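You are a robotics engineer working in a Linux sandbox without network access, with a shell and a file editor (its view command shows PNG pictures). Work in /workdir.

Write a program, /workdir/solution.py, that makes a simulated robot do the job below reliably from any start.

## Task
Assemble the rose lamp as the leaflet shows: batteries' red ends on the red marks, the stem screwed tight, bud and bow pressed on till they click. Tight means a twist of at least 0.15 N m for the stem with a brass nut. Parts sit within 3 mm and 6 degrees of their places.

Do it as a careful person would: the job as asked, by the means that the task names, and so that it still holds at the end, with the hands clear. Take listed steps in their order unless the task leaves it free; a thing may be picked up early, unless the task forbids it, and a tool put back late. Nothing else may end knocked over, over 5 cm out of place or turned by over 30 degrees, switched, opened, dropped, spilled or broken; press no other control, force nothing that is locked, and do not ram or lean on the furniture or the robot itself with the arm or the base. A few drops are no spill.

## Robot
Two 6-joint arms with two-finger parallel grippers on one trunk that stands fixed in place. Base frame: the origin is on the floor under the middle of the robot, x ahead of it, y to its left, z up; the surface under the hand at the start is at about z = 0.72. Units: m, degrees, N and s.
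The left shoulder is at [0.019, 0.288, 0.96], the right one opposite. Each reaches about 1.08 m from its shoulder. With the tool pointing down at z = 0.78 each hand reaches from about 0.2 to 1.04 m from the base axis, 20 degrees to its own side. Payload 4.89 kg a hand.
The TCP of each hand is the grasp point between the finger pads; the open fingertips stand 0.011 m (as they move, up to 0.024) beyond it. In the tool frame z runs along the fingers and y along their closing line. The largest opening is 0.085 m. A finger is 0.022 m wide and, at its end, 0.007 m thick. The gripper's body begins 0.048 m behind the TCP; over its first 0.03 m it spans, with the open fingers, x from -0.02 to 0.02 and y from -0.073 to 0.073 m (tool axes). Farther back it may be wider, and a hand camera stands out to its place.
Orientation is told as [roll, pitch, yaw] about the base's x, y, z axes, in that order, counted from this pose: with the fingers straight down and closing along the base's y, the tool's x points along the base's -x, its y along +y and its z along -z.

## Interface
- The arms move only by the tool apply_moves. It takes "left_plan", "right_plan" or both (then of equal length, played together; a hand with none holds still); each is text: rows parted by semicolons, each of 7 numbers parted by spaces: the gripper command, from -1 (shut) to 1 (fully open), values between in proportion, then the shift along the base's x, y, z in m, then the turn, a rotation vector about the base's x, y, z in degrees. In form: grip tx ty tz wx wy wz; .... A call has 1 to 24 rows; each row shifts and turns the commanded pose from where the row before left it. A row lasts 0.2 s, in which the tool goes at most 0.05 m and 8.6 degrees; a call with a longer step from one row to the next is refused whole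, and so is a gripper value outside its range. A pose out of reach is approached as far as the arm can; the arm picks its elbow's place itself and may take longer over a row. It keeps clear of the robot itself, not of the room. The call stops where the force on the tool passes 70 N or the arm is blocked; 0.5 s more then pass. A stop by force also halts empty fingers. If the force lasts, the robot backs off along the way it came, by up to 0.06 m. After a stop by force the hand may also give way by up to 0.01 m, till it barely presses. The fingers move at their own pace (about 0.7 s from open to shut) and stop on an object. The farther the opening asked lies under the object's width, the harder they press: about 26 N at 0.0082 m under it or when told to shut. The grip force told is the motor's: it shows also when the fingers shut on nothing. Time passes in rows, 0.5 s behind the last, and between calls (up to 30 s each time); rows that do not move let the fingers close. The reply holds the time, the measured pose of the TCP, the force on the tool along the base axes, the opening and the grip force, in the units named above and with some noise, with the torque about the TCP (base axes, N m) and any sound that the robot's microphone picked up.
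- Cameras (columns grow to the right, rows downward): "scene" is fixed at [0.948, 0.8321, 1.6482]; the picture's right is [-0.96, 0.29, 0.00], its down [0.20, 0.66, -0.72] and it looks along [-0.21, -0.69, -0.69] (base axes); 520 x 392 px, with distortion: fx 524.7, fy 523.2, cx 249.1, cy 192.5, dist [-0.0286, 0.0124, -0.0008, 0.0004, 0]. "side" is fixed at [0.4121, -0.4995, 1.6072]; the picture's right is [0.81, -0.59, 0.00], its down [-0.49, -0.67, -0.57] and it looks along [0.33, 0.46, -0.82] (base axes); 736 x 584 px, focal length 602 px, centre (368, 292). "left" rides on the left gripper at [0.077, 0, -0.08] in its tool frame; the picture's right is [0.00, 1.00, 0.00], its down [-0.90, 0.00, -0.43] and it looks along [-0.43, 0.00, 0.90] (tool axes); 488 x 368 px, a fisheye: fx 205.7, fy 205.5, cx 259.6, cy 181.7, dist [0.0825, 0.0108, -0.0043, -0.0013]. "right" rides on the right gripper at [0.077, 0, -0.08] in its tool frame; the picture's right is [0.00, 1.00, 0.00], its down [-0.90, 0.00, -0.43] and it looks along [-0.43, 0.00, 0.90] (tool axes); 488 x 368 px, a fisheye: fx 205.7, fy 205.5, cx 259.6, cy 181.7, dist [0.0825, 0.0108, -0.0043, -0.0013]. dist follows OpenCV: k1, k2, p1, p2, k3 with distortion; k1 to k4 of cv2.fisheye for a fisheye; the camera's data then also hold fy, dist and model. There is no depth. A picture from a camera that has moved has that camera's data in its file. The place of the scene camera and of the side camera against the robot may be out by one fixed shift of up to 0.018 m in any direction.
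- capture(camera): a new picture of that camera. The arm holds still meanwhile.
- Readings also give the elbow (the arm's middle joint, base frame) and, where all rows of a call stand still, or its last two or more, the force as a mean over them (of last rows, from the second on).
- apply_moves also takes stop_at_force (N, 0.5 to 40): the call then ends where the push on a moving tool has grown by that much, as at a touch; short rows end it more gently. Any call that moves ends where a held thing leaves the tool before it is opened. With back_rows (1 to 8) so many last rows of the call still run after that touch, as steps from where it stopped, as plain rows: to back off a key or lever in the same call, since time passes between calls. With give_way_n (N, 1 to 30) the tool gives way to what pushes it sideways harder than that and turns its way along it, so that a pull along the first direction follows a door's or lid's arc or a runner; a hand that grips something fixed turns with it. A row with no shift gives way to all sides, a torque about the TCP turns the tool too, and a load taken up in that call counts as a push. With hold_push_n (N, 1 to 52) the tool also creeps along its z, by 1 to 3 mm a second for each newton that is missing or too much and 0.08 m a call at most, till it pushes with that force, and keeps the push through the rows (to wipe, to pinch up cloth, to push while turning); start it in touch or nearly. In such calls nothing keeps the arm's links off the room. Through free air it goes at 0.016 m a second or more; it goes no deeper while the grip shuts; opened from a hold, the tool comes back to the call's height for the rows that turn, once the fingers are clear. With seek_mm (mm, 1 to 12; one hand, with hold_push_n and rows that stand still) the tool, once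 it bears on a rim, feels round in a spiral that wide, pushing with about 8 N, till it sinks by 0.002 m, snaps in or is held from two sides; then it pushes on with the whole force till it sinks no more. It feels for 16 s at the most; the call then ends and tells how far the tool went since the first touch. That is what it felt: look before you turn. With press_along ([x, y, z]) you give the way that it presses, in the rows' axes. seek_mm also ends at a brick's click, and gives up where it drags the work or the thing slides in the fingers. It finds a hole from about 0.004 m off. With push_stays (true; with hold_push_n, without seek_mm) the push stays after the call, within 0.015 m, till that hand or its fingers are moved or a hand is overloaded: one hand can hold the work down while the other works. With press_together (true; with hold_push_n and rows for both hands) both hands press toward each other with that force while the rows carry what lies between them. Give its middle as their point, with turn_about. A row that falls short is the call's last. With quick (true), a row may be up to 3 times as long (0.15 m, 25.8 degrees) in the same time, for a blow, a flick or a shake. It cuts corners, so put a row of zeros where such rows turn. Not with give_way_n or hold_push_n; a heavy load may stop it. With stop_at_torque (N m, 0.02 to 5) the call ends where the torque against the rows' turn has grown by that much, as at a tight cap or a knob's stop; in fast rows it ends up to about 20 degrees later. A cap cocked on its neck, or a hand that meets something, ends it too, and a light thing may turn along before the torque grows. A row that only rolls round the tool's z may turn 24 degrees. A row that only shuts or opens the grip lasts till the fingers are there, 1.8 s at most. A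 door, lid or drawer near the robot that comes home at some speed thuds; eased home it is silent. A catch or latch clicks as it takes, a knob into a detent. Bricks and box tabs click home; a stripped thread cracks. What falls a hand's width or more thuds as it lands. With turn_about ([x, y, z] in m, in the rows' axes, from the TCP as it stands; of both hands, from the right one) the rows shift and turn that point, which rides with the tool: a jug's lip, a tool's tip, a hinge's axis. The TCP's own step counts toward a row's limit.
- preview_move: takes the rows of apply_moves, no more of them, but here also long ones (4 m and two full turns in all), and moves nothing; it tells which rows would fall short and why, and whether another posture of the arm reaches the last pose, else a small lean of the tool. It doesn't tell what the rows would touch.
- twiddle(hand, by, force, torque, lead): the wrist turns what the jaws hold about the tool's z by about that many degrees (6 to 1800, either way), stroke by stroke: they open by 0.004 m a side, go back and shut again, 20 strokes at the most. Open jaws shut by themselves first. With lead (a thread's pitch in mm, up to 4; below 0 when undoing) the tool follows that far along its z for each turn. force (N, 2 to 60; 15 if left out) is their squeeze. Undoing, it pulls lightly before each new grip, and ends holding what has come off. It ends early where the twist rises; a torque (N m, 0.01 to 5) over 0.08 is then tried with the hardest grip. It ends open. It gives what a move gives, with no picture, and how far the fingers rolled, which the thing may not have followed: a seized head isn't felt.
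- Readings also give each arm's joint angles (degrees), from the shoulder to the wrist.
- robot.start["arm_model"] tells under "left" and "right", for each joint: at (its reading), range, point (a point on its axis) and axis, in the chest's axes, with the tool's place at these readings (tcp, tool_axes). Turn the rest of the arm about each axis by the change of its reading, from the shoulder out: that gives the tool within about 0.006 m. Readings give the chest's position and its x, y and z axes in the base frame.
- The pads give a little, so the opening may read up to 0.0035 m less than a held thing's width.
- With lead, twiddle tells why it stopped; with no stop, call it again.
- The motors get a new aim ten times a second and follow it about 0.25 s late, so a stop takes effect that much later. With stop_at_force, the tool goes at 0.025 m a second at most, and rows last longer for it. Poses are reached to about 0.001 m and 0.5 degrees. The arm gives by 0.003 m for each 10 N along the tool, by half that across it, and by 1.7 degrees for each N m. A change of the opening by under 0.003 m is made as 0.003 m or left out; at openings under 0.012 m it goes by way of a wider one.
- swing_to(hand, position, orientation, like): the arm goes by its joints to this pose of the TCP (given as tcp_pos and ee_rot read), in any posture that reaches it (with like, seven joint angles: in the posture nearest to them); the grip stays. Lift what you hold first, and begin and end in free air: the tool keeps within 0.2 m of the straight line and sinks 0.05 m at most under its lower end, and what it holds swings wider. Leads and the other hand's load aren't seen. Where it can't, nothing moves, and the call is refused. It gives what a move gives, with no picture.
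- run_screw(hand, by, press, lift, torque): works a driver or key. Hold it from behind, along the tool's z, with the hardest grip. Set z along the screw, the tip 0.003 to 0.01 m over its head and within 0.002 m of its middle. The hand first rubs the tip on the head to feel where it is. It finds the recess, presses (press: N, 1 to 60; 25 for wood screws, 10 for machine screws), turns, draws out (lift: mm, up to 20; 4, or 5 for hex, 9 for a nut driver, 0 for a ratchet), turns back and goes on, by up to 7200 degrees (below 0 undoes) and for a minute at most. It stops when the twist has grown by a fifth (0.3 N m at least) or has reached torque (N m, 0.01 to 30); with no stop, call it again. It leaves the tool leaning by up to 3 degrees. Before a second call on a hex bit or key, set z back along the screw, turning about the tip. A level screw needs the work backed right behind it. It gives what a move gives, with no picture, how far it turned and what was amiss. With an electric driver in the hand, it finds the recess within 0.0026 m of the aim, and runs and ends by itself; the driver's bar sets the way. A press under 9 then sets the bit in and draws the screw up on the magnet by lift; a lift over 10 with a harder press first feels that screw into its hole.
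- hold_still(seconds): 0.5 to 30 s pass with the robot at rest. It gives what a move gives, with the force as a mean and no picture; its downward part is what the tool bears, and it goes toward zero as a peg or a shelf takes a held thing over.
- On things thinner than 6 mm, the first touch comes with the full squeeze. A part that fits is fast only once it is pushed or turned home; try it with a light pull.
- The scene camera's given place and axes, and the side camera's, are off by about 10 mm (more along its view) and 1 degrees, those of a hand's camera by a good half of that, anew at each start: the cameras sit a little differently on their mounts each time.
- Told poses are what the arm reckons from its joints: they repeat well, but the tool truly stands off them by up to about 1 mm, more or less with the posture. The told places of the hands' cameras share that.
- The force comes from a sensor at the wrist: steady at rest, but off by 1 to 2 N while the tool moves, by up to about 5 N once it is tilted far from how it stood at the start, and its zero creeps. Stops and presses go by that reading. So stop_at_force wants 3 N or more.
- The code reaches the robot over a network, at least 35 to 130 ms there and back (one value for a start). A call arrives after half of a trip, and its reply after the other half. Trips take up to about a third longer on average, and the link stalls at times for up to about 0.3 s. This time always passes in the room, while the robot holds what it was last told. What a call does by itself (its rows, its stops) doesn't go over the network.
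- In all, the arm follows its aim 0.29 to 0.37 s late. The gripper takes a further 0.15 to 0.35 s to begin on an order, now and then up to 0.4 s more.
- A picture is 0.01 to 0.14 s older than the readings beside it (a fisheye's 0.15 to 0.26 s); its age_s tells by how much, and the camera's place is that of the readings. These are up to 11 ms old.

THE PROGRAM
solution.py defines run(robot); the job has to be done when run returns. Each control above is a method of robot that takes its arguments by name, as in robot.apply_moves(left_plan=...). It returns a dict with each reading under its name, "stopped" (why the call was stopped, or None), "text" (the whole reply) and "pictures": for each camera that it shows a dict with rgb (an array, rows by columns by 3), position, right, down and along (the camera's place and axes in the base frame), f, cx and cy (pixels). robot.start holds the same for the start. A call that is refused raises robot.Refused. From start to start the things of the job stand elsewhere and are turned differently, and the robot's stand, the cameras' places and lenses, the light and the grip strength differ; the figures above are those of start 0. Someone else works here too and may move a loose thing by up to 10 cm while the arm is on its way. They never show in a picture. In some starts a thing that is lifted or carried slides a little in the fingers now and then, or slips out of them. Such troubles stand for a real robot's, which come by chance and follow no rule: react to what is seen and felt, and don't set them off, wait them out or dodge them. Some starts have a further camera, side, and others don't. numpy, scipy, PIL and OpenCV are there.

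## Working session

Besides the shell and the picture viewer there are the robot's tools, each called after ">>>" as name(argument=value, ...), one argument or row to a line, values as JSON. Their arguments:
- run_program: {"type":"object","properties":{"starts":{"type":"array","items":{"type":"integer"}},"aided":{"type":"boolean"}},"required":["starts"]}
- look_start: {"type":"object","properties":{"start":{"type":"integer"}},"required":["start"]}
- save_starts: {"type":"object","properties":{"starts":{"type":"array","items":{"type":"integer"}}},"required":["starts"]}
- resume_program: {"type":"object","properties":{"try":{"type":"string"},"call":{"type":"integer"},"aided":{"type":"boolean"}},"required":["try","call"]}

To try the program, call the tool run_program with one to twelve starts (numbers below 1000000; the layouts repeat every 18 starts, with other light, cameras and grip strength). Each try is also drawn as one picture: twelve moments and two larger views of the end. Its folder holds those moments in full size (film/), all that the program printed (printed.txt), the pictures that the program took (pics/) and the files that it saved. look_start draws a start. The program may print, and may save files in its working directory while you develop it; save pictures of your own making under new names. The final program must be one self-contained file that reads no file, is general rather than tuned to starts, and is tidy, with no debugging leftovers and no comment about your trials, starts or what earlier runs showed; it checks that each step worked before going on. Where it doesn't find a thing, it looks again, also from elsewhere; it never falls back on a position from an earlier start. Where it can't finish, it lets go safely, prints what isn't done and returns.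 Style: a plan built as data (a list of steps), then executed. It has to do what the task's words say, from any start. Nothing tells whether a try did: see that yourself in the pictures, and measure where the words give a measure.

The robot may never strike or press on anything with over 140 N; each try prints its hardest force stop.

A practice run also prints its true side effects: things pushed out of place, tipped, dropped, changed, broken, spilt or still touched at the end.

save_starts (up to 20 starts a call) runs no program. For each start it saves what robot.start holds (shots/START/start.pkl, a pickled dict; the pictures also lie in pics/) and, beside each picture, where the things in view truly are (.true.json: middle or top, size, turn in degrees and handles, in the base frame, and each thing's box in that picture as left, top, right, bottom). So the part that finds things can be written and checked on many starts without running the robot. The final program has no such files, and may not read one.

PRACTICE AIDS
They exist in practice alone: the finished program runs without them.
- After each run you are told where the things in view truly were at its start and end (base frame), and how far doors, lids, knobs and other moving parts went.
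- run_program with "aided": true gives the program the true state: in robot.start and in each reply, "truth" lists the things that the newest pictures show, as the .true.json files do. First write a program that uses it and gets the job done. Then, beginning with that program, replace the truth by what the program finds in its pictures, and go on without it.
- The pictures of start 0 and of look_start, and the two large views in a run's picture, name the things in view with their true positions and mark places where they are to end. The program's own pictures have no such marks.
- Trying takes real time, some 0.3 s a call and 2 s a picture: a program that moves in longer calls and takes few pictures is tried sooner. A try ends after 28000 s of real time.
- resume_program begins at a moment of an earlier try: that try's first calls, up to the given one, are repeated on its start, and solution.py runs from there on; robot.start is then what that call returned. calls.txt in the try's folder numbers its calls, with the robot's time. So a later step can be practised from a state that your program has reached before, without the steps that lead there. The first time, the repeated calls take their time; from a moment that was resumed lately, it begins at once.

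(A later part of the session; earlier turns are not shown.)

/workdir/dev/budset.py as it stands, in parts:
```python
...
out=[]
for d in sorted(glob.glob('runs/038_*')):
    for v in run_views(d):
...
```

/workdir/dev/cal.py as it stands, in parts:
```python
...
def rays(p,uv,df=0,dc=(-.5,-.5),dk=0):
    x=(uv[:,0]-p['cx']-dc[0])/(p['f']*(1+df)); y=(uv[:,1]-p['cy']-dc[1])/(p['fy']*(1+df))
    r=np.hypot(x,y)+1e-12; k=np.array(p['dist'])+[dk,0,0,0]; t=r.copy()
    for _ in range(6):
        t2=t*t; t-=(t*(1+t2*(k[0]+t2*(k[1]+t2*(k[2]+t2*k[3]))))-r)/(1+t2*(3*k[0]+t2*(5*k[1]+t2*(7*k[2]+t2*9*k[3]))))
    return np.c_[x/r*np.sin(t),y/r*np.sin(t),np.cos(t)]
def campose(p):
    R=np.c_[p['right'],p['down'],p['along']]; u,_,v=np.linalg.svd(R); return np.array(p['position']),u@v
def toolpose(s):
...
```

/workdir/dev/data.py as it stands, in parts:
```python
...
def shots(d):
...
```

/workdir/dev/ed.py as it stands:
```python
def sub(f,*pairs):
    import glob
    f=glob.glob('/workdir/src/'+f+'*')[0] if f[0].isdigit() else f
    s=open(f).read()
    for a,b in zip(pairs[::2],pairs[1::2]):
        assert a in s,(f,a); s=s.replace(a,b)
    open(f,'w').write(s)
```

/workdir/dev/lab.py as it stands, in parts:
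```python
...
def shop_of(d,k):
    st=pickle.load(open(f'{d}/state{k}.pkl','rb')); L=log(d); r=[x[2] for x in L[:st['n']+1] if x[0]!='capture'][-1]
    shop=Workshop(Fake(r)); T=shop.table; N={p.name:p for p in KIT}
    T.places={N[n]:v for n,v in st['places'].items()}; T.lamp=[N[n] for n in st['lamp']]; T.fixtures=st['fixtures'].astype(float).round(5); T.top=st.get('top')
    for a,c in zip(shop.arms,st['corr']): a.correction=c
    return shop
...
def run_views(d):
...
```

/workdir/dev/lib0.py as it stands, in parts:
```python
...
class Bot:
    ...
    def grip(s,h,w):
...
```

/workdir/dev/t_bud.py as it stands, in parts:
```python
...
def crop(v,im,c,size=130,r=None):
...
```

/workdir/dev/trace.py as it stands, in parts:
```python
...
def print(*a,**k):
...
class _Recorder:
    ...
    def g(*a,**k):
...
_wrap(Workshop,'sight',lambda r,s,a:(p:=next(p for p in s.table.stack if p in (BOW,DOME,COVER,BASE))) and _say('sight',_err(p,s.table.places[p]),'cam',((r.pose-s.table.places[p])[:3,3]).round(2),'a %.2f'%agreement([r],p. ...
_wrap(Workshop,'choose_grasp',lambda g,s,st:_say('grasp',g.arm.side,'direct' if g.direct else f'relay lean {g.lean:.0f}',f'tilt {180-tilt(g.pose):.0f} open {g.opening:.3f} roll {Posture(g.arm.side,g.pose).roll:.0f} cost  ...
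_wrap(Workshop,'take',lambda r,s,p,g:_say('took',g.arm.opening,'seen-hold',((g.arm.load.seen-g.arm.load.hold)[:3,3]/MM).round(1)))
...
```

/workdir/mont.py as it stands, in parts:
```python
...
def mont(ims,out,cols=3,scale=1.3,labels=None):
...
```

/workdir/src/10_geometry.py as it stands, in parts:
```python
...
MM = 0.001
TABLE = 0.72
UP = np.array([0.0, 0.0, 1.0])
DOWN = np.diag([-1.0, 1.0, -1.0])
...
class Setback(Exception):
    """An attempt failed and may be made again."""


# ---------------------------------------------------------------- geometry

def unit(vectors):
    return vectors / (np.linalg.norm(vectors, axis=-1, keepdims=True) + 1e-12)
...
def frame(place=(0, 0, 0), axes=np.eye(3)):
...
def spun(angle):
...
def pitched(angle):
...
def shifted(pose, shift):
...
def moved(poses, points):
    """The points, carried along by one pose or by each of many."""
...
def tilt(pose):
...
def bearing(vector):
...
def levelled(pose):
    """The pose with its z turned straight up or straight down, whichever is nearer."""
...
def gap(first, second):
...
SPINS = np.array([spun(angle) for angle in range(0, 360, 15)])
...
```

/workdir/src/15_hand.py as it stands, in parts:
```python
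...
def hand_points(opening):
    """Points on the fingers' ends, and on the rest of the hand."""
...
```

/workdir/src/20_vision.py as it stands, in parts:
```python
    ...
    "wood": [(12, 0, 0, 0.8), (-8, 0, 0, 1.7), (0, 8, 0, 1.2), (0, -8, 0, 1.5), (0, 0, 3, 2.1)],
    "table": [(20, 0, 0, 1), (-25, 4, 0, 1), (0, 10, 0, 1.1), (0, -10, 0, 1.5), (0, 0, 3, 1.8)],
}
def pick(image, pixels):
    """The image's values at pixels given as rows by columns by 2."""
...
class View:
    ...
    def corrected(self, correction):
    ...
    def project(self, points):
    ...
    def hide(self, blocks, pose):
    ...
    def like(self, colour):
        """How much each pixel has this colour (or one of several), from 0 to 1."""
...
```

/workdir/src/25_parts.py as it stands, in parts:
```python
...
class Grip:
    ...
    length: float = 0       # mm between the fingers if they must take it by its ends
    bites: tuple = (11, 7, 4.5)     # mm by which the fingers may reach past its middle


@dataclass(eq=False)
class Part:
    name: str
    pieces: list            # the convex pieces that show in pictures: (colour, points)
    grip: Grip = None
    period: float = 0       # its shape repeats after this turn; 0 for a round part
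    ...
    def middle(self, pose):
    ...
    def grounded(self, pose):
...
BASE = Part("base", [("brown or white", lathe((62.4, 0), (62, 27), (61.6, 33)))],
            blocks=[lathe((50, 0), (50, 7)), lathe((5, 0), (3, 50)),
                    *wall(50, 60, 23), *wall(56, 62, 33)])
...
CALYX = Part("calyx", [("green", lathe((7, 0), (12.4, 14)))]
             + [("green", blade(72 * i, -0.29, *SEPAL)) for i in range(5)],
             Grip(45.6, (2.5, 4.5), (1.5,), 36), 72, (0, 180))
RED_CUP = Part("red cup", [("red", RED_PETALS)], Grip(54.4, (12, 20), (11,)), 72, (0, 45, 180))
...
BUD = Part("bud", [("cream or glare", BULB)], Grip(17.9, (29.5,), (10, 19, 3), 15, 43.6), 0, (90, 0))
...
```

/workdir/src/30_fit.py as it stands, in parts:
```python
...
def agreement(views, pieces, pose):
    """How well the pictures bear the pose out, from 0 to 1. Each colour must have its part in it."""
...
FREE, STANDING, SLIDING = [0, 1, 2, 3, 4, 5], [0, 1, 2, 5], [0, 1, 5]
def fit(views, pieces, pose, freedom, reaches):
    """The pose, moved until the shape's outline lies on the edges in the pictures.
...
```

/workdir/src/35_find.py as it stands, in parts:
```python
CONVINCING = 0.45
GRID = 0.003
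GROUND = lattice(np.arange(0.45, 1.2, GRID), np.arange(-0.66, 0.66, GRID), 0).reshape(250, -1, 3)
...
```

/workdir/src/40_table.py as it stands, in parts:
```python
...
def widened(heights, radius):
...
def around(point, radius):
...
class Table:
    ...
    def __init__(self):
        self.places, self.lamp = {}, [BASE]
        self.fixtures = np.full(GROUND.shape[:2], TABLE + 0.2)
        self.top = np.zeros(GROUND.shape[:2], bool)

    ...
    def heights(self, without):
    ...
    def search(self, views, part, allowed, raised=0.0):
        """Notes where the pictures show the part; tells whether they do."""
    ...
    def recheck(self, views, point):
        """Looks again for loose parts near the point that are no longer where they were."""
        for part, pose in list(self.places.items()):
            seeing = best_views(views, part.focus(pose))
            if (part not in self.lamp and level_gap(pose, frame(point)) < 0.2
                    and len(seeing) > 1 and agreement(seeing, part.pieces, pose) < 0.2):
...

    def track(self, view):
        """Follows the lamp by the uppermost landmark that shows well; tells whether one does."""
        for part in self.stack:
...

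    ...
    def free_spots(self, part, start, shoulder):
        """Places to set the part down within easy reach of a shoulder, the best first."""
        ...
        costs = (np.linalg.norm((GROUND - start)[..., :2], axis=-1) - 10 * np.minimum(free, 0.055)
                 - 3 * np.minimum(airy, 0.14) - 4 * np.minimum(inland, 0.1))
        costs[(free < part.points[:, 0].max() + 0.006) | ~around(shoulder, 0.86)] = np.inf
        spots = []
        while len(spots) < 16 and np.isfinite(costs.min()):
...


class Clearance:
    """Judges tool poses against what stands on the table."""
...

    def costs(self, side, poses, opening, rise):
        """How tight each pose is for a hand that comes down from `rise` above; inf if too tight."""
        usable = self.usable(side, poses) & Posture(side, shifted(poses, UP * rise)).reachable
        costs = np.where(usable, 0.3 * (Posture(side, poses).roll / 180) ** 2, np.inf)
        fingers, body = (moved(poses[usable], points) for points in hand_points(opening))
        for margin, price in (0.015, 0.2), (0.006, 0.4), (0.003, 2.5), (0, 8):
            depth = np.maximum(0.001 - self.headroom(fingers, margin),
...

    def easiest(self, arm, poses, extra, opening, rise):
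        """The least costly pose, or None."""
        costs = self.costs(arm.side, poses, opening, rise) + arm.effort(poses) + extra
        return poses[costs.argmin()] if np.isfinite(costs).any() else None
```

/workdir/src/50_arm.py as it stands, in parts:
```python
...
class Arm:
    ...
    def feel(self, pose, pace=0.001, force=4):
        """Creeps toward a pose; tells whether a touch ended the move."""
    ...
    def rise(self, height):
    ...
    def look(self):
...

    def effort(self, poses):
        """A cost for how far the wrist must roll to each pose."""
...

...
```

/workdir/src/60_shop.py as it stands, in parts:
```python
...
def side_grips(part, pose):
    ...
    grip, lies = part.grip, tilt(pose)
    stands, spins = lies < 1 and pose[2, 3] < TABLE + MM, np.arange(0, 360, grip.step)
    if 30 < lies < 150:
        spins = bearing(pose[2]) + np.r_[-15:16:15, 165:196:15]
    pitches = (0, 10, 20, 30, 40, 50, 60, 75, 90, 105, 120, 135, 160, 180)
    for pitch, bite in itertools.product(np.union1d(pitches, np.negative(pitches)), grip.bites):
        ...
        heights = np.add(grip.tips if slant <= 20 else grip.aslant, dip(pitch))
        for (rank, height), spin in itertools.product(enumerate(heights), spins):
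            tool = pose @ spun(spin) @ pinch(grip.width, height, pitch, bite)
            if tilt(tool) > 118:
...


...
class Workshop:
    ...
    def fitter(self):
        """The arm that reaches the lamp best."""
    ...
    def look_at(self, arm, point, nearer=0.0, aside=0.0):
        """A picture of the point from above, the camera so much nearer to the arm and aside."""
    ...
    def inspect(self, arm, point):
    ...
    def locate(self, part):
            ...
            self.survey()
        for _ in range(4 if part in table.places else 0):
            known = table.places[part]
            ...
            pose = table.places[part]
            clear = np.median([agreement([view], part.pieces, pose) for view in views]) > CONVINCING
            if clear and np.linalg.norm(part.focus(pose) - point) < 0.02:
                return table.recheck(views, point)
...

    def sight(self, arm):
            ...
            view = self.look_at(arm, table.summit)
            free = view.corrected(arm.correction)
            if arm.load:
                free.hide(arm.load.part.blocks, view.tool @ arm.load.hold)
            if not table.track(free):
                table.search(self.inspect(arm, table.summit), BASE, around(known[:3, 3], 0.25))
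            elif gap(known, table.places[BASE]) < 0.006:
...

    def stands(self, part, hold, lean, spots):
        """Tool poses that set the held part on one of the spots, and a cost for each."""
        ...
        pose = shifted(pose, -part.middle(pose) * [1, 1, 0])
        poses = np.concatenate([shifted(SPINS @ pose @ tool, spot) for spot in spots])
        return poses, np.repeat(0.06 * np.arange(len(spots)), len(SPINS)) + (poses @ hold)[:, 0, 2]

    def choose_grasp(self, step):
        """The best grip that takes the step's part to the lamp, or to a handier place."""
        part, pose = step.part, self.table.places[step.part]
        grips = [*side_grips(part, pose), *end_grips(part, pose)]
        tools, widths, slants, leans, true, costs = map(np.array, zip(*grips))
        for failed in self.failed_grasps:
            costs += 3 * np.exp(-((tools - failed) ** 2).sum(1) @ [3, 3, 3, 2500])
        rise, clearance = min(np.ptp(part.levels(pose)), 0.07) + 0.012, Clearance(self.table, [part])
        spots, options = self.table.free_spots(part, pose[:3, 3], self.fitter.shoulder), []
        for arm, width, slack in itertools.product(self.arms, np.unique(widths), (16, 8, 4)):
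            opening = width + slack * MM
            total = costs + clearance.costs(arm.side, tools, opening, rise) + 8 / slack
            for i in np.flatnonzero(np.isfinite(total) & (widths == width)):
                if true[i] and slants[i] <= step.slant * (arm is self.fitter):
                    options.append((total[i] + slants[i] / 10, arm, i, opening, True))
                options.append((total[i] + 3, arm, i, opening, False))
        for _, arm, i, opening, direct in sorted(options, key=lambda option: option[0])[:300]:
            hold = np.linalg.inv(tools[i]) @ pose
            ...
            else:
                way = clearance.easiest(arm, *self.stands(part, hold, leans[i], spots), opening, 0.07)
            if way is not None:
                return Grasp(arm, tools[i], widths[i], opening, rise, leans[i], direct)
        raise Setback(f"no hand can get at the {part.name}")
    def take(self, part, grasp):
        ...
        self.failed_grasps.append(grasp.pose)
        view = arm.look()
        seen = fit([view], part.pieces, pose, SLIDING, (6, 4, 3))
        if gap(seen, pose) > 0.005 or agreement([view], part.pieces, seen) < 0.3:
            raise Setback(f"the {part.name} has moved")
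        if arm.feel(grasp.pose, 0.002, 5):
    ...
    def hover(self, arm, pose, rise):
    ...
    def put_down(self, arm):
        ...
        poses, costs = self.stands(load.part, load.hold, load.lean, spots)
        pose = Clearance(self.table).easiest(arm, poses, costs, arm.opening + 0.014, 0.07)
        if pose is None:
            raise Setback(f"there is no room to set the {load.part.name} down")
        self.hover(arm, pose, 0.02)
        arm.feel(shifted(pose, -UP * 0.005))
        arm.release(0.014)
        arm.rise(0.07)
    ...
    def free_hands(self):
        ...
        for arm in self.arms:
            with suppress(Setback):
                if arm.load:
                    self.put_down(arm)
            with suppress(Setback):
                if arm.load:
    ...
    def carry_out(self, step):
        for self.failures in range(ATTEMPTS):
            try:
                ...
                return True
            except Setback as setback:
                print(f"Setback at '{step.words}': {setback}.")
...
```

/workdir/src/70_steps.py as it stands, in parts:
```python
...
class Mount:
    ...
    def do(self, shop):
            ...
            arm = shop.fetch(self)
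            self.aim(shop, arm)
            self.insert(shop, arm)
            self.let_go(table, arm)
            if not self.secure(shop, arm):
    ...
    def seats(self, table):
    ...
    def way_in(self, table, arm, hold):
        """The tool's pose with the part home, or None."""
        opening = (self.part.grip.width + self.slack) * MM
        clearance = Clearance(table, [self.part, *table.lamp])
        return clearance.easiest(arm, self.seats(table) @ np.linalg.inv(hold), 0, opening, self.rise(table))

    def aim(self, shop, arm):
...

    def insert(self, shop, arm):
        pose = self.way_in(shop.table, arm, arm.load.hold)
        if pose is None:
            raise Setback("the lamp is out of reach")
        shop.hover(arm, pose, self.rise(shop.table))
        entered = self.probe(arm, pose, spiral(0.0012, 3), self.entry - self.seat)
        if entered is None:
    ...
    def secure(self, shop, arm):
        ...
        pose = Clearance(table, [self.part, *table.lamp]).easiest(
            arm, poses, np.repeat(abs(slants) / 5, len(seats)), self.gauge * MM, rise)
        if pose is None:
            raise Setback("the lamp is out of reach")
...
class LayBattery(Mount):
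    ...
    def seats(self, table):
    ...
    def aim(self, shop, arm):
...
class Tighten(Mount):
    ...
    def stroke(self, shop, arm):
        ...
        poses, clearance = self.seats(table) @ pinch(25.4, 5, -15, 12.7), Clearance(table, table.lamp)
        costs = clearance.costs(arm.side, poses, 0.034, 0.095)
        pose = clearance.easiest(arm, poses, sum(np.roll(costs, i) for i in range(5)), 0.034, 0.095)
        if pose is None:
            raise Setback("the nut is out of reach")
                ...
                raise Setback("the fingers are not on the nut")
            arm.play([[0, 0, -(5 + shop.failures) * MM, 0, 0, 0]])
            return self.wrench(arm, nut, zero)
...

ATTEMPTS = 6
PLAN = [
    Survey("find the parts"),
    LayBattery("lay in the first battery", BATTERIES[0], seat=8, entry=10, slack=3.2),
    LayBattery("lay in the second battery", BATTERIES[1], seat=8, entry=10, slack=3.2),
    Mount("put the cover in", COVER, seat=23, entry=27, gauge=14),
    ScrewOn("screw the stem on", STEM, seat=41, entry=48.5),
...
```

View /workdir/v/a.png

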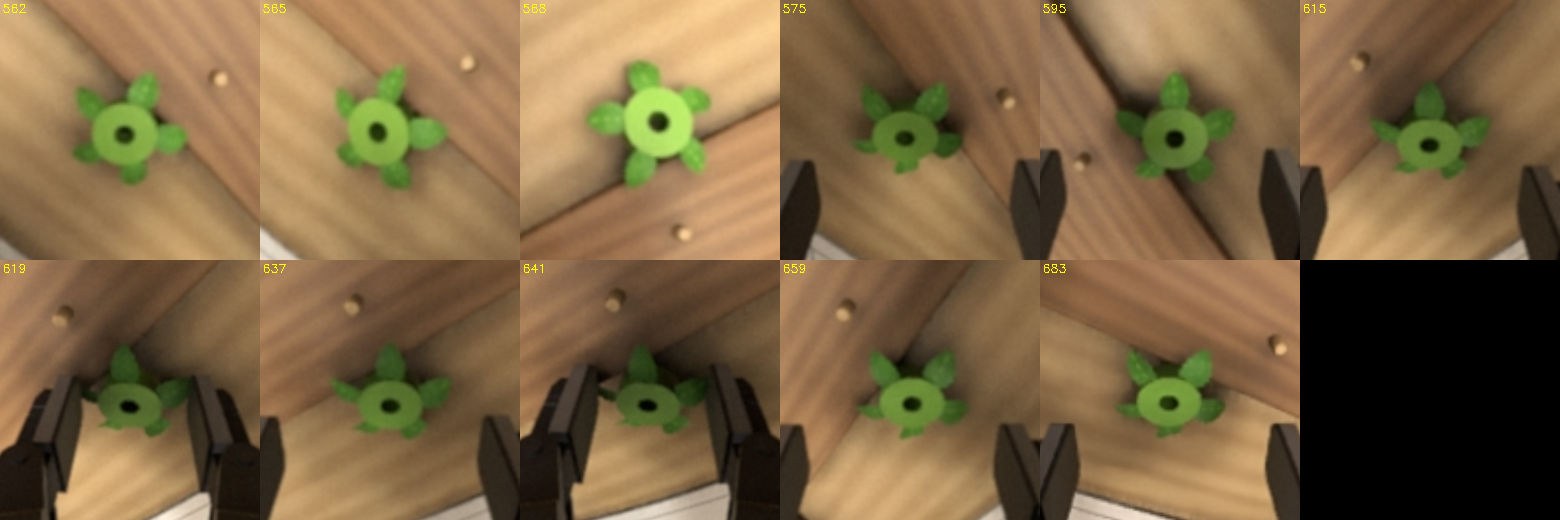

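```bash
cd /workdir && export OMP_NUM_THREADS=1 && ./py - <<'E'
from lab import *
for d in ('runs/038_start7','runs/038_start0'):
    T={}
    for s in shots(d)[:16]:
        for t in s['truth']: T[t['name'],tuple(np.round(t['centre'],2))]=t
    for t in T.values(): print(t['name'],t['centre'],t['size'],t['yaw'],t['tilt'],t.get('foot_top_z'))
    print()
E
for p in "first battery" "second battery" cover stem "leaf sleeve" "red cup" "pink cup" bud dome bow; do echo -n "$p: "; for d in runs/03[678]*; do grep -A4 "locate $p" $d/trace.txt | grep "took" | awk '{printf "%.1f\n",$3*1000}'; done | sort -n | uniq | tr '\n' ' '; echo; done
```

```text
round lamp base [0.841, -0.133, 0.745] [0.124, 0.124, 0.05] -86.0 0 [0.72, 0.77]
white battery with a red end [0.723, -0.114, 0.727] [0.05, 0.014, 0.014] -90.0 0 [0.72, 0.734]
white battery with a red end [0.662, 0.011, 0.727] [0.05, 0.014, 0.014] -167.0 0 [0.72, 0.734]
moss green cover [0.852, -0.369, 0.729] [0.107, 0.107, 0.018] -171.0 0 [0.72, 0.738]
sleeve with two leaves [0.647, 0.089, 0.737] [0.082, 0.024, 0.034] -28.0 0 [0.72, 0.754]
pale green calyx [0.864, 0.063, 0.729] [0.044, 0.046, 0.015] 130.0 7 [0.717, 0.741]
wide red petal cup [0.676, 0.175, 0.737] [0.055, 0.055, 0.034] 63.0 0 [0.72, 0.754]
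narrow pink petal cup [0.679, -0.077, 0.745] [0.036, 0.036, 0.038] -89.0 0 [0.726, 0.764]
clear dome [0.699, -0.357, 0.813] [0.107, 0.107, 0.186] 30.0 0 [0.72, 0.906]
stem with a brass nut [0.769, 0.098, 0.739] [0.026, 0.026, 0.085] -47.0 98 [0.72, 0.758]
cream light bud [0.701, -0.209, 0.729] [0.018, 0.018, 0.044] 174.0 90 [0.719, 0.739]
purple rosette bow [0.831, -0.244, 0.732] [0.046, 0.046, 0.025] -167.0 0 [0.72, 0.745]
pink flower crown [0.67, 0.5, 0.751] [0.236, 0.032, 0.062] -90.0 0 [0.72, 0.782]
gold grooved post [0.785, 0.335, 0.812] [0.018, 0.018, 0.173] -180.0 0 [0.726, 0.899]
yellow posy [0.73, 0.335, 0.754] [0.036, 0.034, 0.056] -90.0 0 [0.726, 0.782]
white name card [0.67, 0.295, 0.745] [0.064, 0.003, 0.04] -90.0 0 [0.725, 0.765]
gold grooved post [0.785, 0.255, 0.812] [0.018, 0.018, 0.173] -180.0 0 [0.726, 0.899]
yellow posy [0.73, 0.255, 0.754] [0.036, 0.034, 0.056] -90.0 0 [0.726, 0.782]
rose lamp leaflet [1.037, -0.037, 0.853] [0.42, 0.193, 0.265] -88.0 0 [0.72, 0.985]
folded teal t-shirt [0.75, -0.622, 0.751] [0.189, 0.229, 0.021] -89.0 0 [0.738, 0.763]
folded teal t-shirt [0.754, -0.629, 0.73] [0.189, 0.229, 0.021] -91.0 0 [0.718, 0.742]

round lamp base [0.739, -0.134, 0.745] [0.124, 0.124, 0.05] -94.0 0 [0.72, 0.77]
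white battery with a red end [0.591, -0.124, 0.731] [0.05, 0.014, 0.014] 165.0 10 [0.719, 0.742]
white battery with a red end [0.592, -0.008, 0.727] [0.05, 0.014, 0.014] -127.0 0 [0.72, 0.734]
moss green cover [0.79, -0.287, 0.729] [0.107, 0.107, 0.018] -92.0 0 [0.72, 0.738]
sleeve with two leaves [0.69, 0.044, 0.747] [0.082, 0.024, 0.034] -87.0 0 [0.73, 0.764]
pale green calyx [0.661, -0.297, 0.728] [0.044, 0.046, 0.015] -4.0 0 [0.72, 0.735]
wide red petal cup [0.897, 0.222, 0.737] [0.055, 0.055, 0.034] 121.0 0 [0.72, 0.754]
narrow pink petal cup [0.765, 0.06, 0.749] [0.036, 0.036, 0.038] -144.0 0 [0.73, 0.768]
clear dome [0.664, -0.4, 0.813] [0.107, 0.107, 0.186] -89.0 0 [0.72, 0.906]
stem with a brass nut [0.847, -0.149, 0.728] [0.026, 0.026, 0.085] -46.0 98 [0.707, 0.75]
cream light bud [0.631, -0.274, 0.729] [0.018, 0.018, 0.044] 118.0 90 [0.716, 0.742]
purple rosette bow [0.78, -0.391, 0.732] [0.046, 0.046, 0.025] -119.0 0 [0.72, 0.745]
gold grooved post [0.735, 0.335, 0.812] [0.018, 0.018, 0.173] -180.0 0 [0.726, 0.899]
pink flower crown [0.62, 0.5, 0.751] [0.236, 0.032, 0.062] -90.0 0 [0.72, 0.782]
yellow posy [0.68, 0.335, 0.754] [0.036, 0.034, 0.056] -90.0 0 [0.726, 0.782]
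white name card [0.62, 0.295, 0.745] [0.064, 0.003, 0.04] -90.0 0 [0.725, 0.765]
gold grooved post [0.735, 0.255, 0.812] [0.018, 0.018, 0.173] -180.0 0 [0.726, 0.899]
green plinth [0.785, 0.54, 0.734] [0.25, 0.1, 0.028] -90.0 0 [0.72, 0.748]
yellow posy [0.68, 0.255, 0.754] [0.036, 0.034, 0.056] -90.0 0 [0.726, 0.782]
rose lamp leaflet [0.978, -0.071, 0.853] [0.42, 0.193, 0.265] -94.0 0 [0.72, 0.985]
folded teal t-shirt [0.7, -0.622, 0.751] [0.189, 0.229, 0.021] -89.0 0 [0.738, 0.763]
folded teal t-shirt [0.704, -0.629, 0.73] [0.189, 0.229, 0.021] -91.0 0 [0.718, 0.742]

first battery: 12.7 13.9 14.0 14.1 49.9 
second battery: 12.9 13.9 14.0 14.1 
cover: 25.9 26.0 26.1 26.9 27.3 27.5 28.0 28.1 
stem: 6.6 6.7 6.8 6.9 
leaf sleeve: 13.6 13.7 13.9 14.0 
red cup: 50.4 50.7 51.2 51.5 51.6 53.6 53.7 54.2 54.3 54.5 
pink cup: 32.9 33.1 35.1 35.3 35.6 
bud: 17.5 17.6 17.7 17.9 18.0 44.4 
dome: 21.6 22.1 
bow: 44.8 44.9 
```

```bash
cd /workdir && export OMP_NUM_THREADS=1 && cp -r src /tmp/src038 && ./py - <<'E'
from ed import sub
sub('25','''    bites: tuple = (11, 7, 4.5)     # mm by which the fingers may reach past its middle
''','''    bites: tuple = (11, 7, 4.5)     # mm by which the fingers may reach past its middle
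    offset: float = 0       # mm from its axis to the line on which the fingers close

    def stances(self):
        """Frames on the part in which the fingers close along y."""
        return [spun(angle) @ frame([self.offset * MM, 0, 0]) @ spun(flip) for flip in (0, 180)
                for angle in np.arange(0, 360 if self.offset else 180, self.step)]
''','Grip(45.6, (2.5, 4.5), (1.5,), 36)','Grip(45.9, (2.5, 4.5), (1.5,), 72, offset=5)')
sub('40','''        self.places, self.lamp = {}, [BASE]
''','''        self.places, self.lamp, self.tried_spots = {}, [BASE], []
''',
'''        """Looks again for loose parts near the point that are no longer where they were."""''','''        """Looks again for loose things near the point that are no longer where they were."""''',
'''(part not in self.lamp and level_gap''','''(part not in self.lamp[1:] and level_gap''',
'''    def track(self, view):''','''    def shows(self, view, part, least):
        """Whether the picture shows the part where it is thought to be."""
        pose = fit([view], part.pieces, self.places[part], SLIDING, (6, 4, 3))
        return gap(pose, self.places[part]) < 0.005 and agreement([view], part.pieces, pose) > least

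    def is_bare(self, view, point):
        """Whether the picture shows nothing new on the table round the point."""
        bare = around(point, 0.06) & self.top & (widened(self.heights(()), 0.018) < TABLE + MM)
        pixels = view.project(np.vstack([point, GROUND[bare] + UP * TABLE]))[None]
        strange = pick(view.clear, pixels) * (pick(view.like("wood or shade"), pixels) < 0.3)
        return strange.sum() * GRID ** 2 < 0.0003

    def track(self, view):''',
'''                 - 3 * np.minimum(airy, 0.14) - 4 * np.minimum(inland, 0.1))
''','''                 - 3 * np.minimum(airy, 0.14) - 4 * np.minimum(inland, 0.1)
                 + sum(0.3 * around(spot, 0.05) for spot in self.tried_spots))
''',
'''    def costs(self, side, poses, opening, rise):
        """How tight each pose is for a hand that comes down from `rise` above; inf if too tight."""
''','''    def costs(self, side, poses, width, slack, rise):
        """How tight each pose is (inf if too tight) for a hand that comes down from `rise`
        above and whose fingers work between `width` and `slack` more."""
''',
'''        fingers, body = (moved(poses[usable], points) for points in hand_points(opening))
''','''        fingers, body = hand_points(width + slack)
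        fingers = np.vstack([fingers, hand_points(width)[0]])
        fingers, body = moved(poses[usable], fingers), moved(poses[usable], body)
''',
'''    def easiest(self, arm, poses, extra, opening, rise):''','''    def easiest(self, arm, poses, extra, width, slack, rise):''',
'''self.costs(arm.side, poses, opening, rise) + arm''','''self.costs(arm.side, poses, width, slack, rise) + arm''')
sub('20','''    "table": [''','''    "shade": [(12, 0, 0, 0.8), (-12, 0, 0, 1.2), (0, 8, 0, 1.2), (0, -8, 0, 2), (0, 0, 3, 3.5)],
    "table": [''')
sub('50','''    def effort(self, poses):''','''    def past_load(self, view):
        """The same picture without what the hand holds."""
        view = view.corrected(self.correction)
        if self.load:
            view.hide(self.load.part.blocks, view.tool @ self.load.hold)
        return view

    def effort(self, poses):''')
sub('60','''    stands, spins = lies < 1 and pose[2, 3] < TABLE + MM, np.arange(0, 360, grip.step)
    if 30 < lies < 150:
        spins = bearing(pose[2]) + np.r_[-15:16:15, 165:196:15]
''','''    stands, stances = lies < 1 and pose[2, 3] < TABLE + MM, grip.stances()
    if 30 < lies < 150:
        stances = [spun(bearing(pose[2]) + angle) for angle in (-15, 0, 15, 165, 180, 195)]
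''','''        for (rank, height), spin in itertools.product(enumerate(heights), spins):
            tool = pose @ spun(spin) @ pinch''','''        for (rank, height), stance in itertools.product(enumerate(heights), stances):
            tool = pose @ stance @ pinch''',
'''        for _ in range(4 if part in table.places else 0):''','''        for doubt in (0, 0.03, 0.06, 0.1) if part in table.places else ():''',
'''            clear = np.median([agreement([view], part.pieces, pose) for view in views]) > CONVINCING
            if clear and np''','''            score = np.median([agreement([view], part.pieces, pose) for view in views])
            if score > CONVINCING - doubt and np''',
'''            free = view.corrected(arm.correction)
            if arm.load:
                free.hide(arm.load.part.blocks, view.tool @ arm.load.hold)
            if not table.track(free):
''','''            if not table.track(arm.past_load(view)):
''',
'''        poses = np.concatenate([shifted(SPINS @ pose @ tool, spot) for spot in spots])
        return poses, np.repeat(0.06 * np.arange(len(spots)), len(SPINS)) + (poses @ hold)[:, 0, 2]
''','''        poses = np.concatenate([shifted(SPINS @ pose @ tool, spot) for spot in spots])
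        costs = np.repeat(0.06 * np.arange(len(spots)), len(SPINS))
        if lean > 30:
            # A lying part needs room for a hand that comes aslant from beyond its top.
            hand = shifted(spun(bearing(pose[:3, 2])) @ pitched(45), part.middle(pose) + UP * 0.03)
            hands = poses @ hold @ np.linalg.inv(pose) @ hand @ frame(axes=DOWN)
            room = Clearance(self.table, [part]).costs(self.fitter.side, hands, 0.04, 0, 0.05)
            costs += np.minimum(room, 3) + (poses @ hold)[:, 0, 2]
        return poses, costs
''',
'''            costs += 3 * np.exp(-((tools - failed) ** 2).sum(1) @ [3, 3, 3, 2500])
''','''            change = abs(np.linalg.inv(failed) @ tools) - np.eye(4)
            costs += 3 * np.exp(-(change ** 2).sum(1) @ [3, 3, 3, 2500])
''',
'''        for arm, width, slack in itertools.product(self.arms, np.unique(widths), (16, 8, 4)):
            opening = width + slack * MM
            total = costs + clearance.costs(arm.side, tools, opening, rise) + 8 / slack
''','''        for arm, width, slack in itertools.product(self.arms, set(widths), (0.016, 0.008, 0.004)):
            total = costs + clearance.costs(arm.side, tools, width, slack, rise) + 0.008 / slack
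''','''arm, i, opening, True))''','''arm, i, slack, True))''','''arm, i, opening, False))''','''arm, i, slack, False))''',
'''for _, arm, i, opening, direct in''','''for _, arm, i, slack, direct in''',
'''                way = clearance.easiest(arm, *self.stands(part, hold, leans[i], spots), opening, 0.07)
''','''                stands = self.stands(part, hold, leans[i], spots)
                way = clearance.easiest(arm, *stands, widths[i], 0.014, 0.07)
''','''widths[i], opening, rise, leans[i]''','''widths[i], widths[i] + slack, rise, leans[i]''',
'''        view = arm.look()
        seen = fit([view], part.pieces, pose, SLIDING, (6, 4, 3))
        if gap(seen, pose) > 0.005 or agreement([view], part.pieces, seen) < 0.3:
''','''        if not self.table.shows(arm.look(), part, 0.3 - 0.03 * self.failures):
''',
'''        pose = Clearance(self.table).easiest(arm, poses, costs, arm.opening + 0.014, 0.07)
        if pose is None:
            raise Setback(f"there is no room to set the {load.part.name} down")
        self.hover(arm, pose, 0.02)
        arm.feel(shifted(pose, -UP * 0.005))
''','''        pose = Clearance(self.table).easiest(arm, poses, costs, arm.opening, 0.014, 0.07)
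        if pose is None:
            raise Setback(f"there is no room to set the {load.part.name} down")
        spot = np.array([*load.part.middle(pose @ load.hold)[:2], TABLE])
        self.table.tried_spots.append(spot)
        if not self.table.is_bare(arm.past_load(self.look_at(arm, spot)), spot):
            self.table.recheck([arm.past_load(view) for view in self.inspect(arm, spot)], spot)
            raise Setback(f"the spot for the {load.part.name} is taken")
        self.hover(arm, pose, 0.06)
        if arm.feel(shifted(pose, UP * 0.02), 0.004, 5):
            arm.rise(0.04)
            raise Setback(f"something stands on the spot for the {load.part.name}")
        arm.feel(shifted(pose, -UP * 0.005))
''',
'''            with suppress(Setback):
                if arm.load:
                    self.put_down(arm)
''','''            for _ in range(6):
                with suppress(*TROUBLES):
                    if arm.load:
                        self.put_down(arm)
''',
'''        for self.failures in range(ATTEMPTS):''','''        self.failed_grasps, self.table.tried_spots = [], []
        for self.failures in range(ATTEMPTS):''',
'''            except Setback as setback:''','''            except TROUBLES as setback:''')
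sub('10','''    """An attempt failed and may be made again."""
''','''    """An attempt failed and may be made again."""


# A picture that makes no sense can also upset the reckoning; that is a failed attempt, too.
TROUBLES = (Setback, ValueError, LookupError, cv2.error)
''')
sub('70','''            self.aim(shop, arm)
            self.insert(shop, arm)
''','''            self.insert(arm, self.approach(shop, arm))
''',
'''        opening = (self.part.grip.width + self.slack) * MM
        clearance = Clearance(table, [self.part, *table.lamp])
        return clearance.easiest(arm, self.seats(table) @ np.linalg.inv(hold), 0, opening, self.rise(table))
''','''        poses, width = self.seats(table) @ np.linalg.inv(hold), self.part.grip.width * MM
        clearance = Clearance(table, [self.part, *table.lamp])
        return clearance.easiest(arm, poses, 0, width, self.slack * MM, self.rise(table))
''',
'''    def insert(self, shop, arm):
        pose = self.way_in(shop.table, arm, arm.load.hold)
        if pose is None:
            raise Setback("the lamp is out of reach")
        shop.hover(arm, pose, self.rise(shop.table))
        entered''','''    def approach(self, shop, arm):
        """Brings the part over its seat and takes a last look; gives the tool's goal."""
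        table, aimed_at = shop.table, frame()
        for _ in range(3):
            self.aim(shop, arm)
            if (pose := self.way_in(table, arm, arm.load.hold)) is None:
                raise Setback("the lamp is out of reach")
            shop.hover(arm, pose, self.rise(table))
            unmoved, aimed_at = gap(aimed_at, table.places[BASE]) < 0.003, table.places[BASE]
            if unmoved or table.shows(arm.past_load(arm.look()), BASE, 0.3):
                return pose
        raise Setback("the lamp keeps moving")

    def insert(self, arm, pose):
        entered''',
'''self.gauge * MM, rise)
''','''self.gauge * MM, 0, rise)
''',
'''poses, 0.034, 0.095)''','''poses, 0.025, 0.009, 0.095)''',
'''        pose = clearance.easiest(arm, poses, sum(np.roll(costs, i) for i in range(5)), 0.034, 0.095)
''','''        ahead = sum(np.roll(costs, i) for i in range(5))
        pose = clearance.easiest(arm, poses, ahead, 0.025, 0.009, 0.095)
''',
'''-(5 + shop.failures) * MM''','''-min(5 + shop.failures, 10) * MM''',
'''    def insert(self, shop, arm):
        pose = super().insert(shop, arm)''','''    def insert(self, arm, pose):
        pose = super().insert(arm, pose)''',
'''    def insert(self, shop, arm):
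        arm.sounds.clear()
        super().insert(shop, arm)''','''    def insert(self, arm, pose):
        arm.sounds.clear()
        super().insert(arm, pose)''','ATTEMPTS = 6','ATTEMPTS = 10')
sub('dev/trace.py','g.pose[None],g.opening,g.rise','g.pose[None],g.width,g.opening-g.width,g.rise')
sub('dev/t_plan.py','g.pose[None],g.opening,g.rise','g.pose[None],g.width,g.opening-g.width,g.rise')
E
(./py dev/t_plan.py 0 > /tmp/p0 2>&1 &  ./py dev/t_plan.py 1 > /tmp/p1 2>&1; wait); cat /tmp/p0 /tmp/p1; ./py dev/events.py 038; ./py dev/events.py 037
```

```text
18 8
21 9
20 9
23 8 first battery:R0/t10/w50+16/c0.0
25 9 calyx:R0/t6/w46+16/c3.9 bud:R90/t0/w44+16/c0.2
30 10 first battery:R0/t30/w50+16/c0.5
19 8
27 7 first battery:R0/t10/w50+16/c0.2
22 10 first battery:D/t0/w14+4/c0.6
24 8 pink cup:D/t0/w35+16/c3.1 bud:R89/t1/w18+4/c3.1
26 10 first battery:R0/t30/w14+16/c2.0
34 9
038_start0 wo leaves@432 take d=0.06>0.08 by 0.06;
038_start11
038_start3 lamp base@71 locate d=0.11>0.08 by 0.06;
038_start4 a red end@75 take d=0.05>0.08 by 0.07;
038_start7 brass nut@246 take d=0.04>0.05 by 0.02;
038_start8
037_start0
037_start1
037_start11
037_start5
037_start6
```

```bash
cd /workdir && export OMP_NUM_THREADS=1 && cat > dev/t_relay.py <<'E'
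from lab import *
def chain(shop,st):
    T=shop.table; out=[]; T.tried_spots=[]
    for _ in range(5):
        g=shop.choose_grasp(st); c=Clearance(T,[st.part]).costs(g.arm.side,g.pose[None],g.width,g.opening-g.width,g.rise)[0]
        out.append(f"{g.arm.side[0]}{'D' if g.direct else 'R%.0f'%g.lean}/t{180-tilt(g.pose):.0f}/c{c:.1f}")
        if g.direct: break
        hold=np.linalg.inv(g.pose)@T.places.pop(st.part)
        spots=T.free_spots(st.part,g.pose[:3,3],shop.fitter.shoulder); P=Clearance(T).easiest(g.arm,*shop.stands(st.part,hold,g.lean,spots),g.width,0.014,0.07)
        Q=P@hold; T.places[st.part]=st.part.grounded(Q if g.lean else levelled(Q)); T.tried_spots.append(st.part.middle(Q)); out.append(str(Q[:2,3].round(2)))
    return out
if __name__=='__main__':
    d='runs/038_start4'; shop=shop_of(d,9); T=shop.table; A=run_views(d)
    T.search([v for v in A if v.s['n']<=830][-3:],BUD,around(np.array([0.9,-0.22]),0.04)); print(*chain(shop,PLAN[10]))
    d='runs/038_start7'; A=run_views(d)
    for n in (568,629,673):
        shop=shop_of(d,6); T=shop.table
        T.search([v for v in A if v.s['n']<=n][-3:],CALYX,around(np.array([0.864,0.06]),0.04)); print(*chain(shop,PLAN[7]))
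E
./py dev/t_relay.py & ./py - <<'E'
from lab import *
ims=[];R=[]
for d in sorted(glob.glob('runs/038_*')):
    A=run_views(d); S=sorted(int(f.split('state')[1][:-4]) for f in glob.glob(d+'/state*'))
    for k in S[:-1]:
        shop=shop_of(d,k); T=shop.table; n=pickle.load(open(f'{d}/state{k}.pkl','rb'))['n']
        for v in [v for v in A if v.s['n']>n][:3]:
            p=np.array([*v.pose[:2,3],TABLE])
            bare = around(p, 0.06) & T.top & (widened(T.heights(()), 0.018) < TABLE + MM)
            px=v.project(np.vstack([p,GROUND[bare]+UP*TABLE]))[None]; s=(pick(v.clear,px)*(pick(v.like('wood or shade'),px)<0.3))[0]
            R.append(s.sum()*9)
            if s.sum()*9>200 and len(ims)<12:
                im=v.rgb.copy()
                for q in px[0][s>0.5]: cv2.circle(im,tuple(q.astype(int)),1,(0,255,255),-1)
                cv2.putText(im,f"{d[-8:]}:{v.s['n']} {s.sum()*9:.0f}",(5,15),0,0.5,(255,255,0),1); ims.append(im)
print(np.percentile(R,[50,80,90,95,100]),len(R)); mont(ims,'v/a.png',4,0.75)
E
wait
```

```text
rR91/t1/c0.0 [ 0.93 -0.33] rR0/t41/c0.2 [ 0.91 -0.29] rD/t0/c0.0
lR0/t6/c3.8 [0.66 0.07] rD/t0/c0.0
lR0/t1/c0.6 [0.66 0.06] rD/t0/c0.0
rR0/t10/c9.0 [0.66 0.03] rD/t0/c0.0
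[  0.    9.   79.2 138.6 342. ] 153
```

View /workdir/v/a.png

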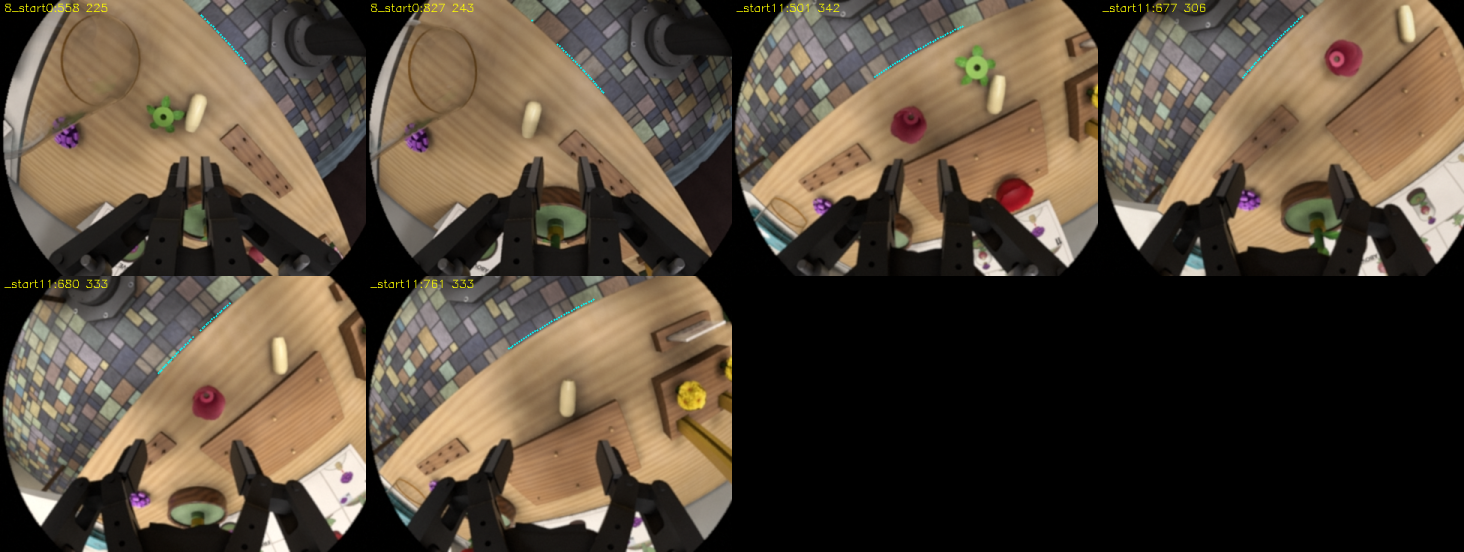

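```bash
cd /workdir && export OMP_NUM_THREADS=1 && ./py - <<'E'
from ed import sub
sub('40','around(point, 0.06) & self.top & (widened(self.heights(()), 0.018) < TABLE + MM)','around(point, 0.06) & (widened(self.heights(()) + ~self.top, 0.018) < TABLE + MM)')
E
./py - <<'E'
from t_bud import *
d='runs/038_start7'; A=run_views(d); ims=[]
for n in (568,629,673):
    shop=shop_of(d,6); T=shop.table; V=[v for v in A if v.s['n']<=n][-3:]
    T.search(V,CALYX,around(np.array([0.864,0.06]),0.04)); g=shop.choose_grasp(PLAN[7]); P=T.places[CALYX]
    F=np.vstack([hand_points(g.opening)[0],hand_points(g.width)[0]]); F=moved(g.pose,F); F=F[F[:,2]<TABLE+0.012]
    print(n,P[:3,3],tilt(P),(np.linalg.inv(g.pose)@P)[:3,3],F[:,2].min())
    edge=(T.fixtures>TABLE+0.005)&(widened(T.fixtures<TABLE+0.005,0.003)>0)
    for v in V:
        c=P[:3,3]; r=0.06/np.linalg.norm(v.pose[:3,3]-c)*205; im=crop(v,v.rgb,c,360,r); k=180/r; p0=v.project(c)
        for pts,col in ((F,(0,255,255)),(GROUND[edge]+UP*0.73,(255,0,0))):
            for q in (v.project(pts)-p0)*k+180: cv2.circle(im,tuple(q.astype(int)),1,col,-1)
        ims.append(im)
mont(ims,'v/a.png',3,1)
E
```

```text
568 [0.864 0.062 0.721] 8.293871152168332 [-0.01  0.    0.03] 0.725222104824701
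629 [0.864 0.057 0.721] 8.638317890661307 [0.006 0.    0.025] 0.7241288478981909
673 [0.864 0.046 0.721] 6.4844085627346555 [-0.01 -0.    0.03] 0.722988154208337
```

View /workdir/v/a.png

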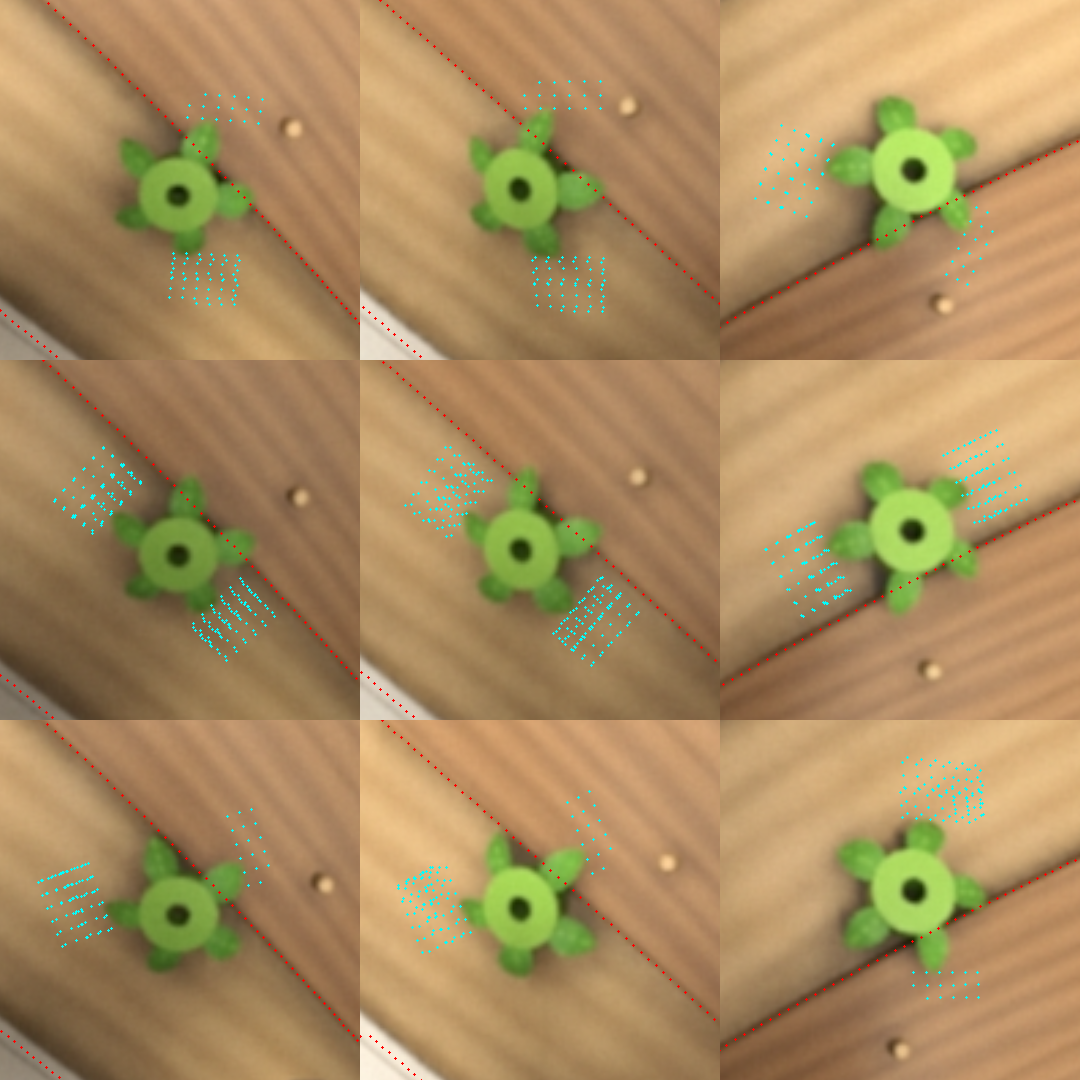

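```bash
cd /workdir && export OMP_NUM_THREADS=1 && ./py - <<'E'
from ed import sub
sub('25','''    offset: float = 0       # mm from its axis to the line on which the fingers close

    def stances(self):
        """Frames on the part in which the fingers close along y."""
        return [spun(angle) @ frame([self.offset * MM, 0, 0]) @ spun(flip) for flip in (0, 180)
                for angle in np.arange(0, 360 if self.offset else 180, self.step)]
''','''    offset: float = 0       # mm from its axis to the line on which the fingers close
    skews: tuple = (0,)     # turns by which the fingers may stand off that line

    def stances(self):
        """Frames on the part in which the fingers close along y, each with its skew."""
        angles = np.arange(0, 360 if self.offset else 180, self.step)
        return [(spun(angle) @ frame([self.offset * MM, 0, 0]) @ spun(flip + skew), skew)
                for angle, flip, skew in itertools.product(angles, (0, 180), self.skews)]
''','Grip(45.9, (2.5, 4.5), (1.5,), 72, offset=5)','Grip(45.9, (2.5,), (1.5,), 72, offset=5, skews=(0, -10, 10))')
sub('60','''[spun(bearing(pose[2]) + angle) for angle''','''[(spun(bearing(pose[2]) + angle), 0) for angle''',
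'(rank, height), stance in','(rank, height), (stance, skew) in',
'''                true = stands and slant <= 20 and bite == 11
                yield tool, grip.width * MM, slant, lean, true, cost + 0.3 * rank + (11 - bite) / 15
''','''                cost += 0.3 * rank + (11 - bite + abs(skew)) / 15
                true = stands and slant <= 20 and bite == 11 and not skew
                yield tool, grip.width * MM, slant, lean, true, cost
''')
E
./py dev/t_relay.py; ./mk
```

```text
rR91/t1/c0.0 [ 0.93 -0.33] rR0/t41/c0.2 [ 0.91 -0.29] rD/t0/c0.0
rR0/t12/c1.1 [0.66 0.06] rD/t0/c0.0
lR0/t1/c0.6 [0.66 0.06] rD/t0/c0.0
lR0/t6/c11.1 [0.66 0.05] rD/t0/c0.0
```

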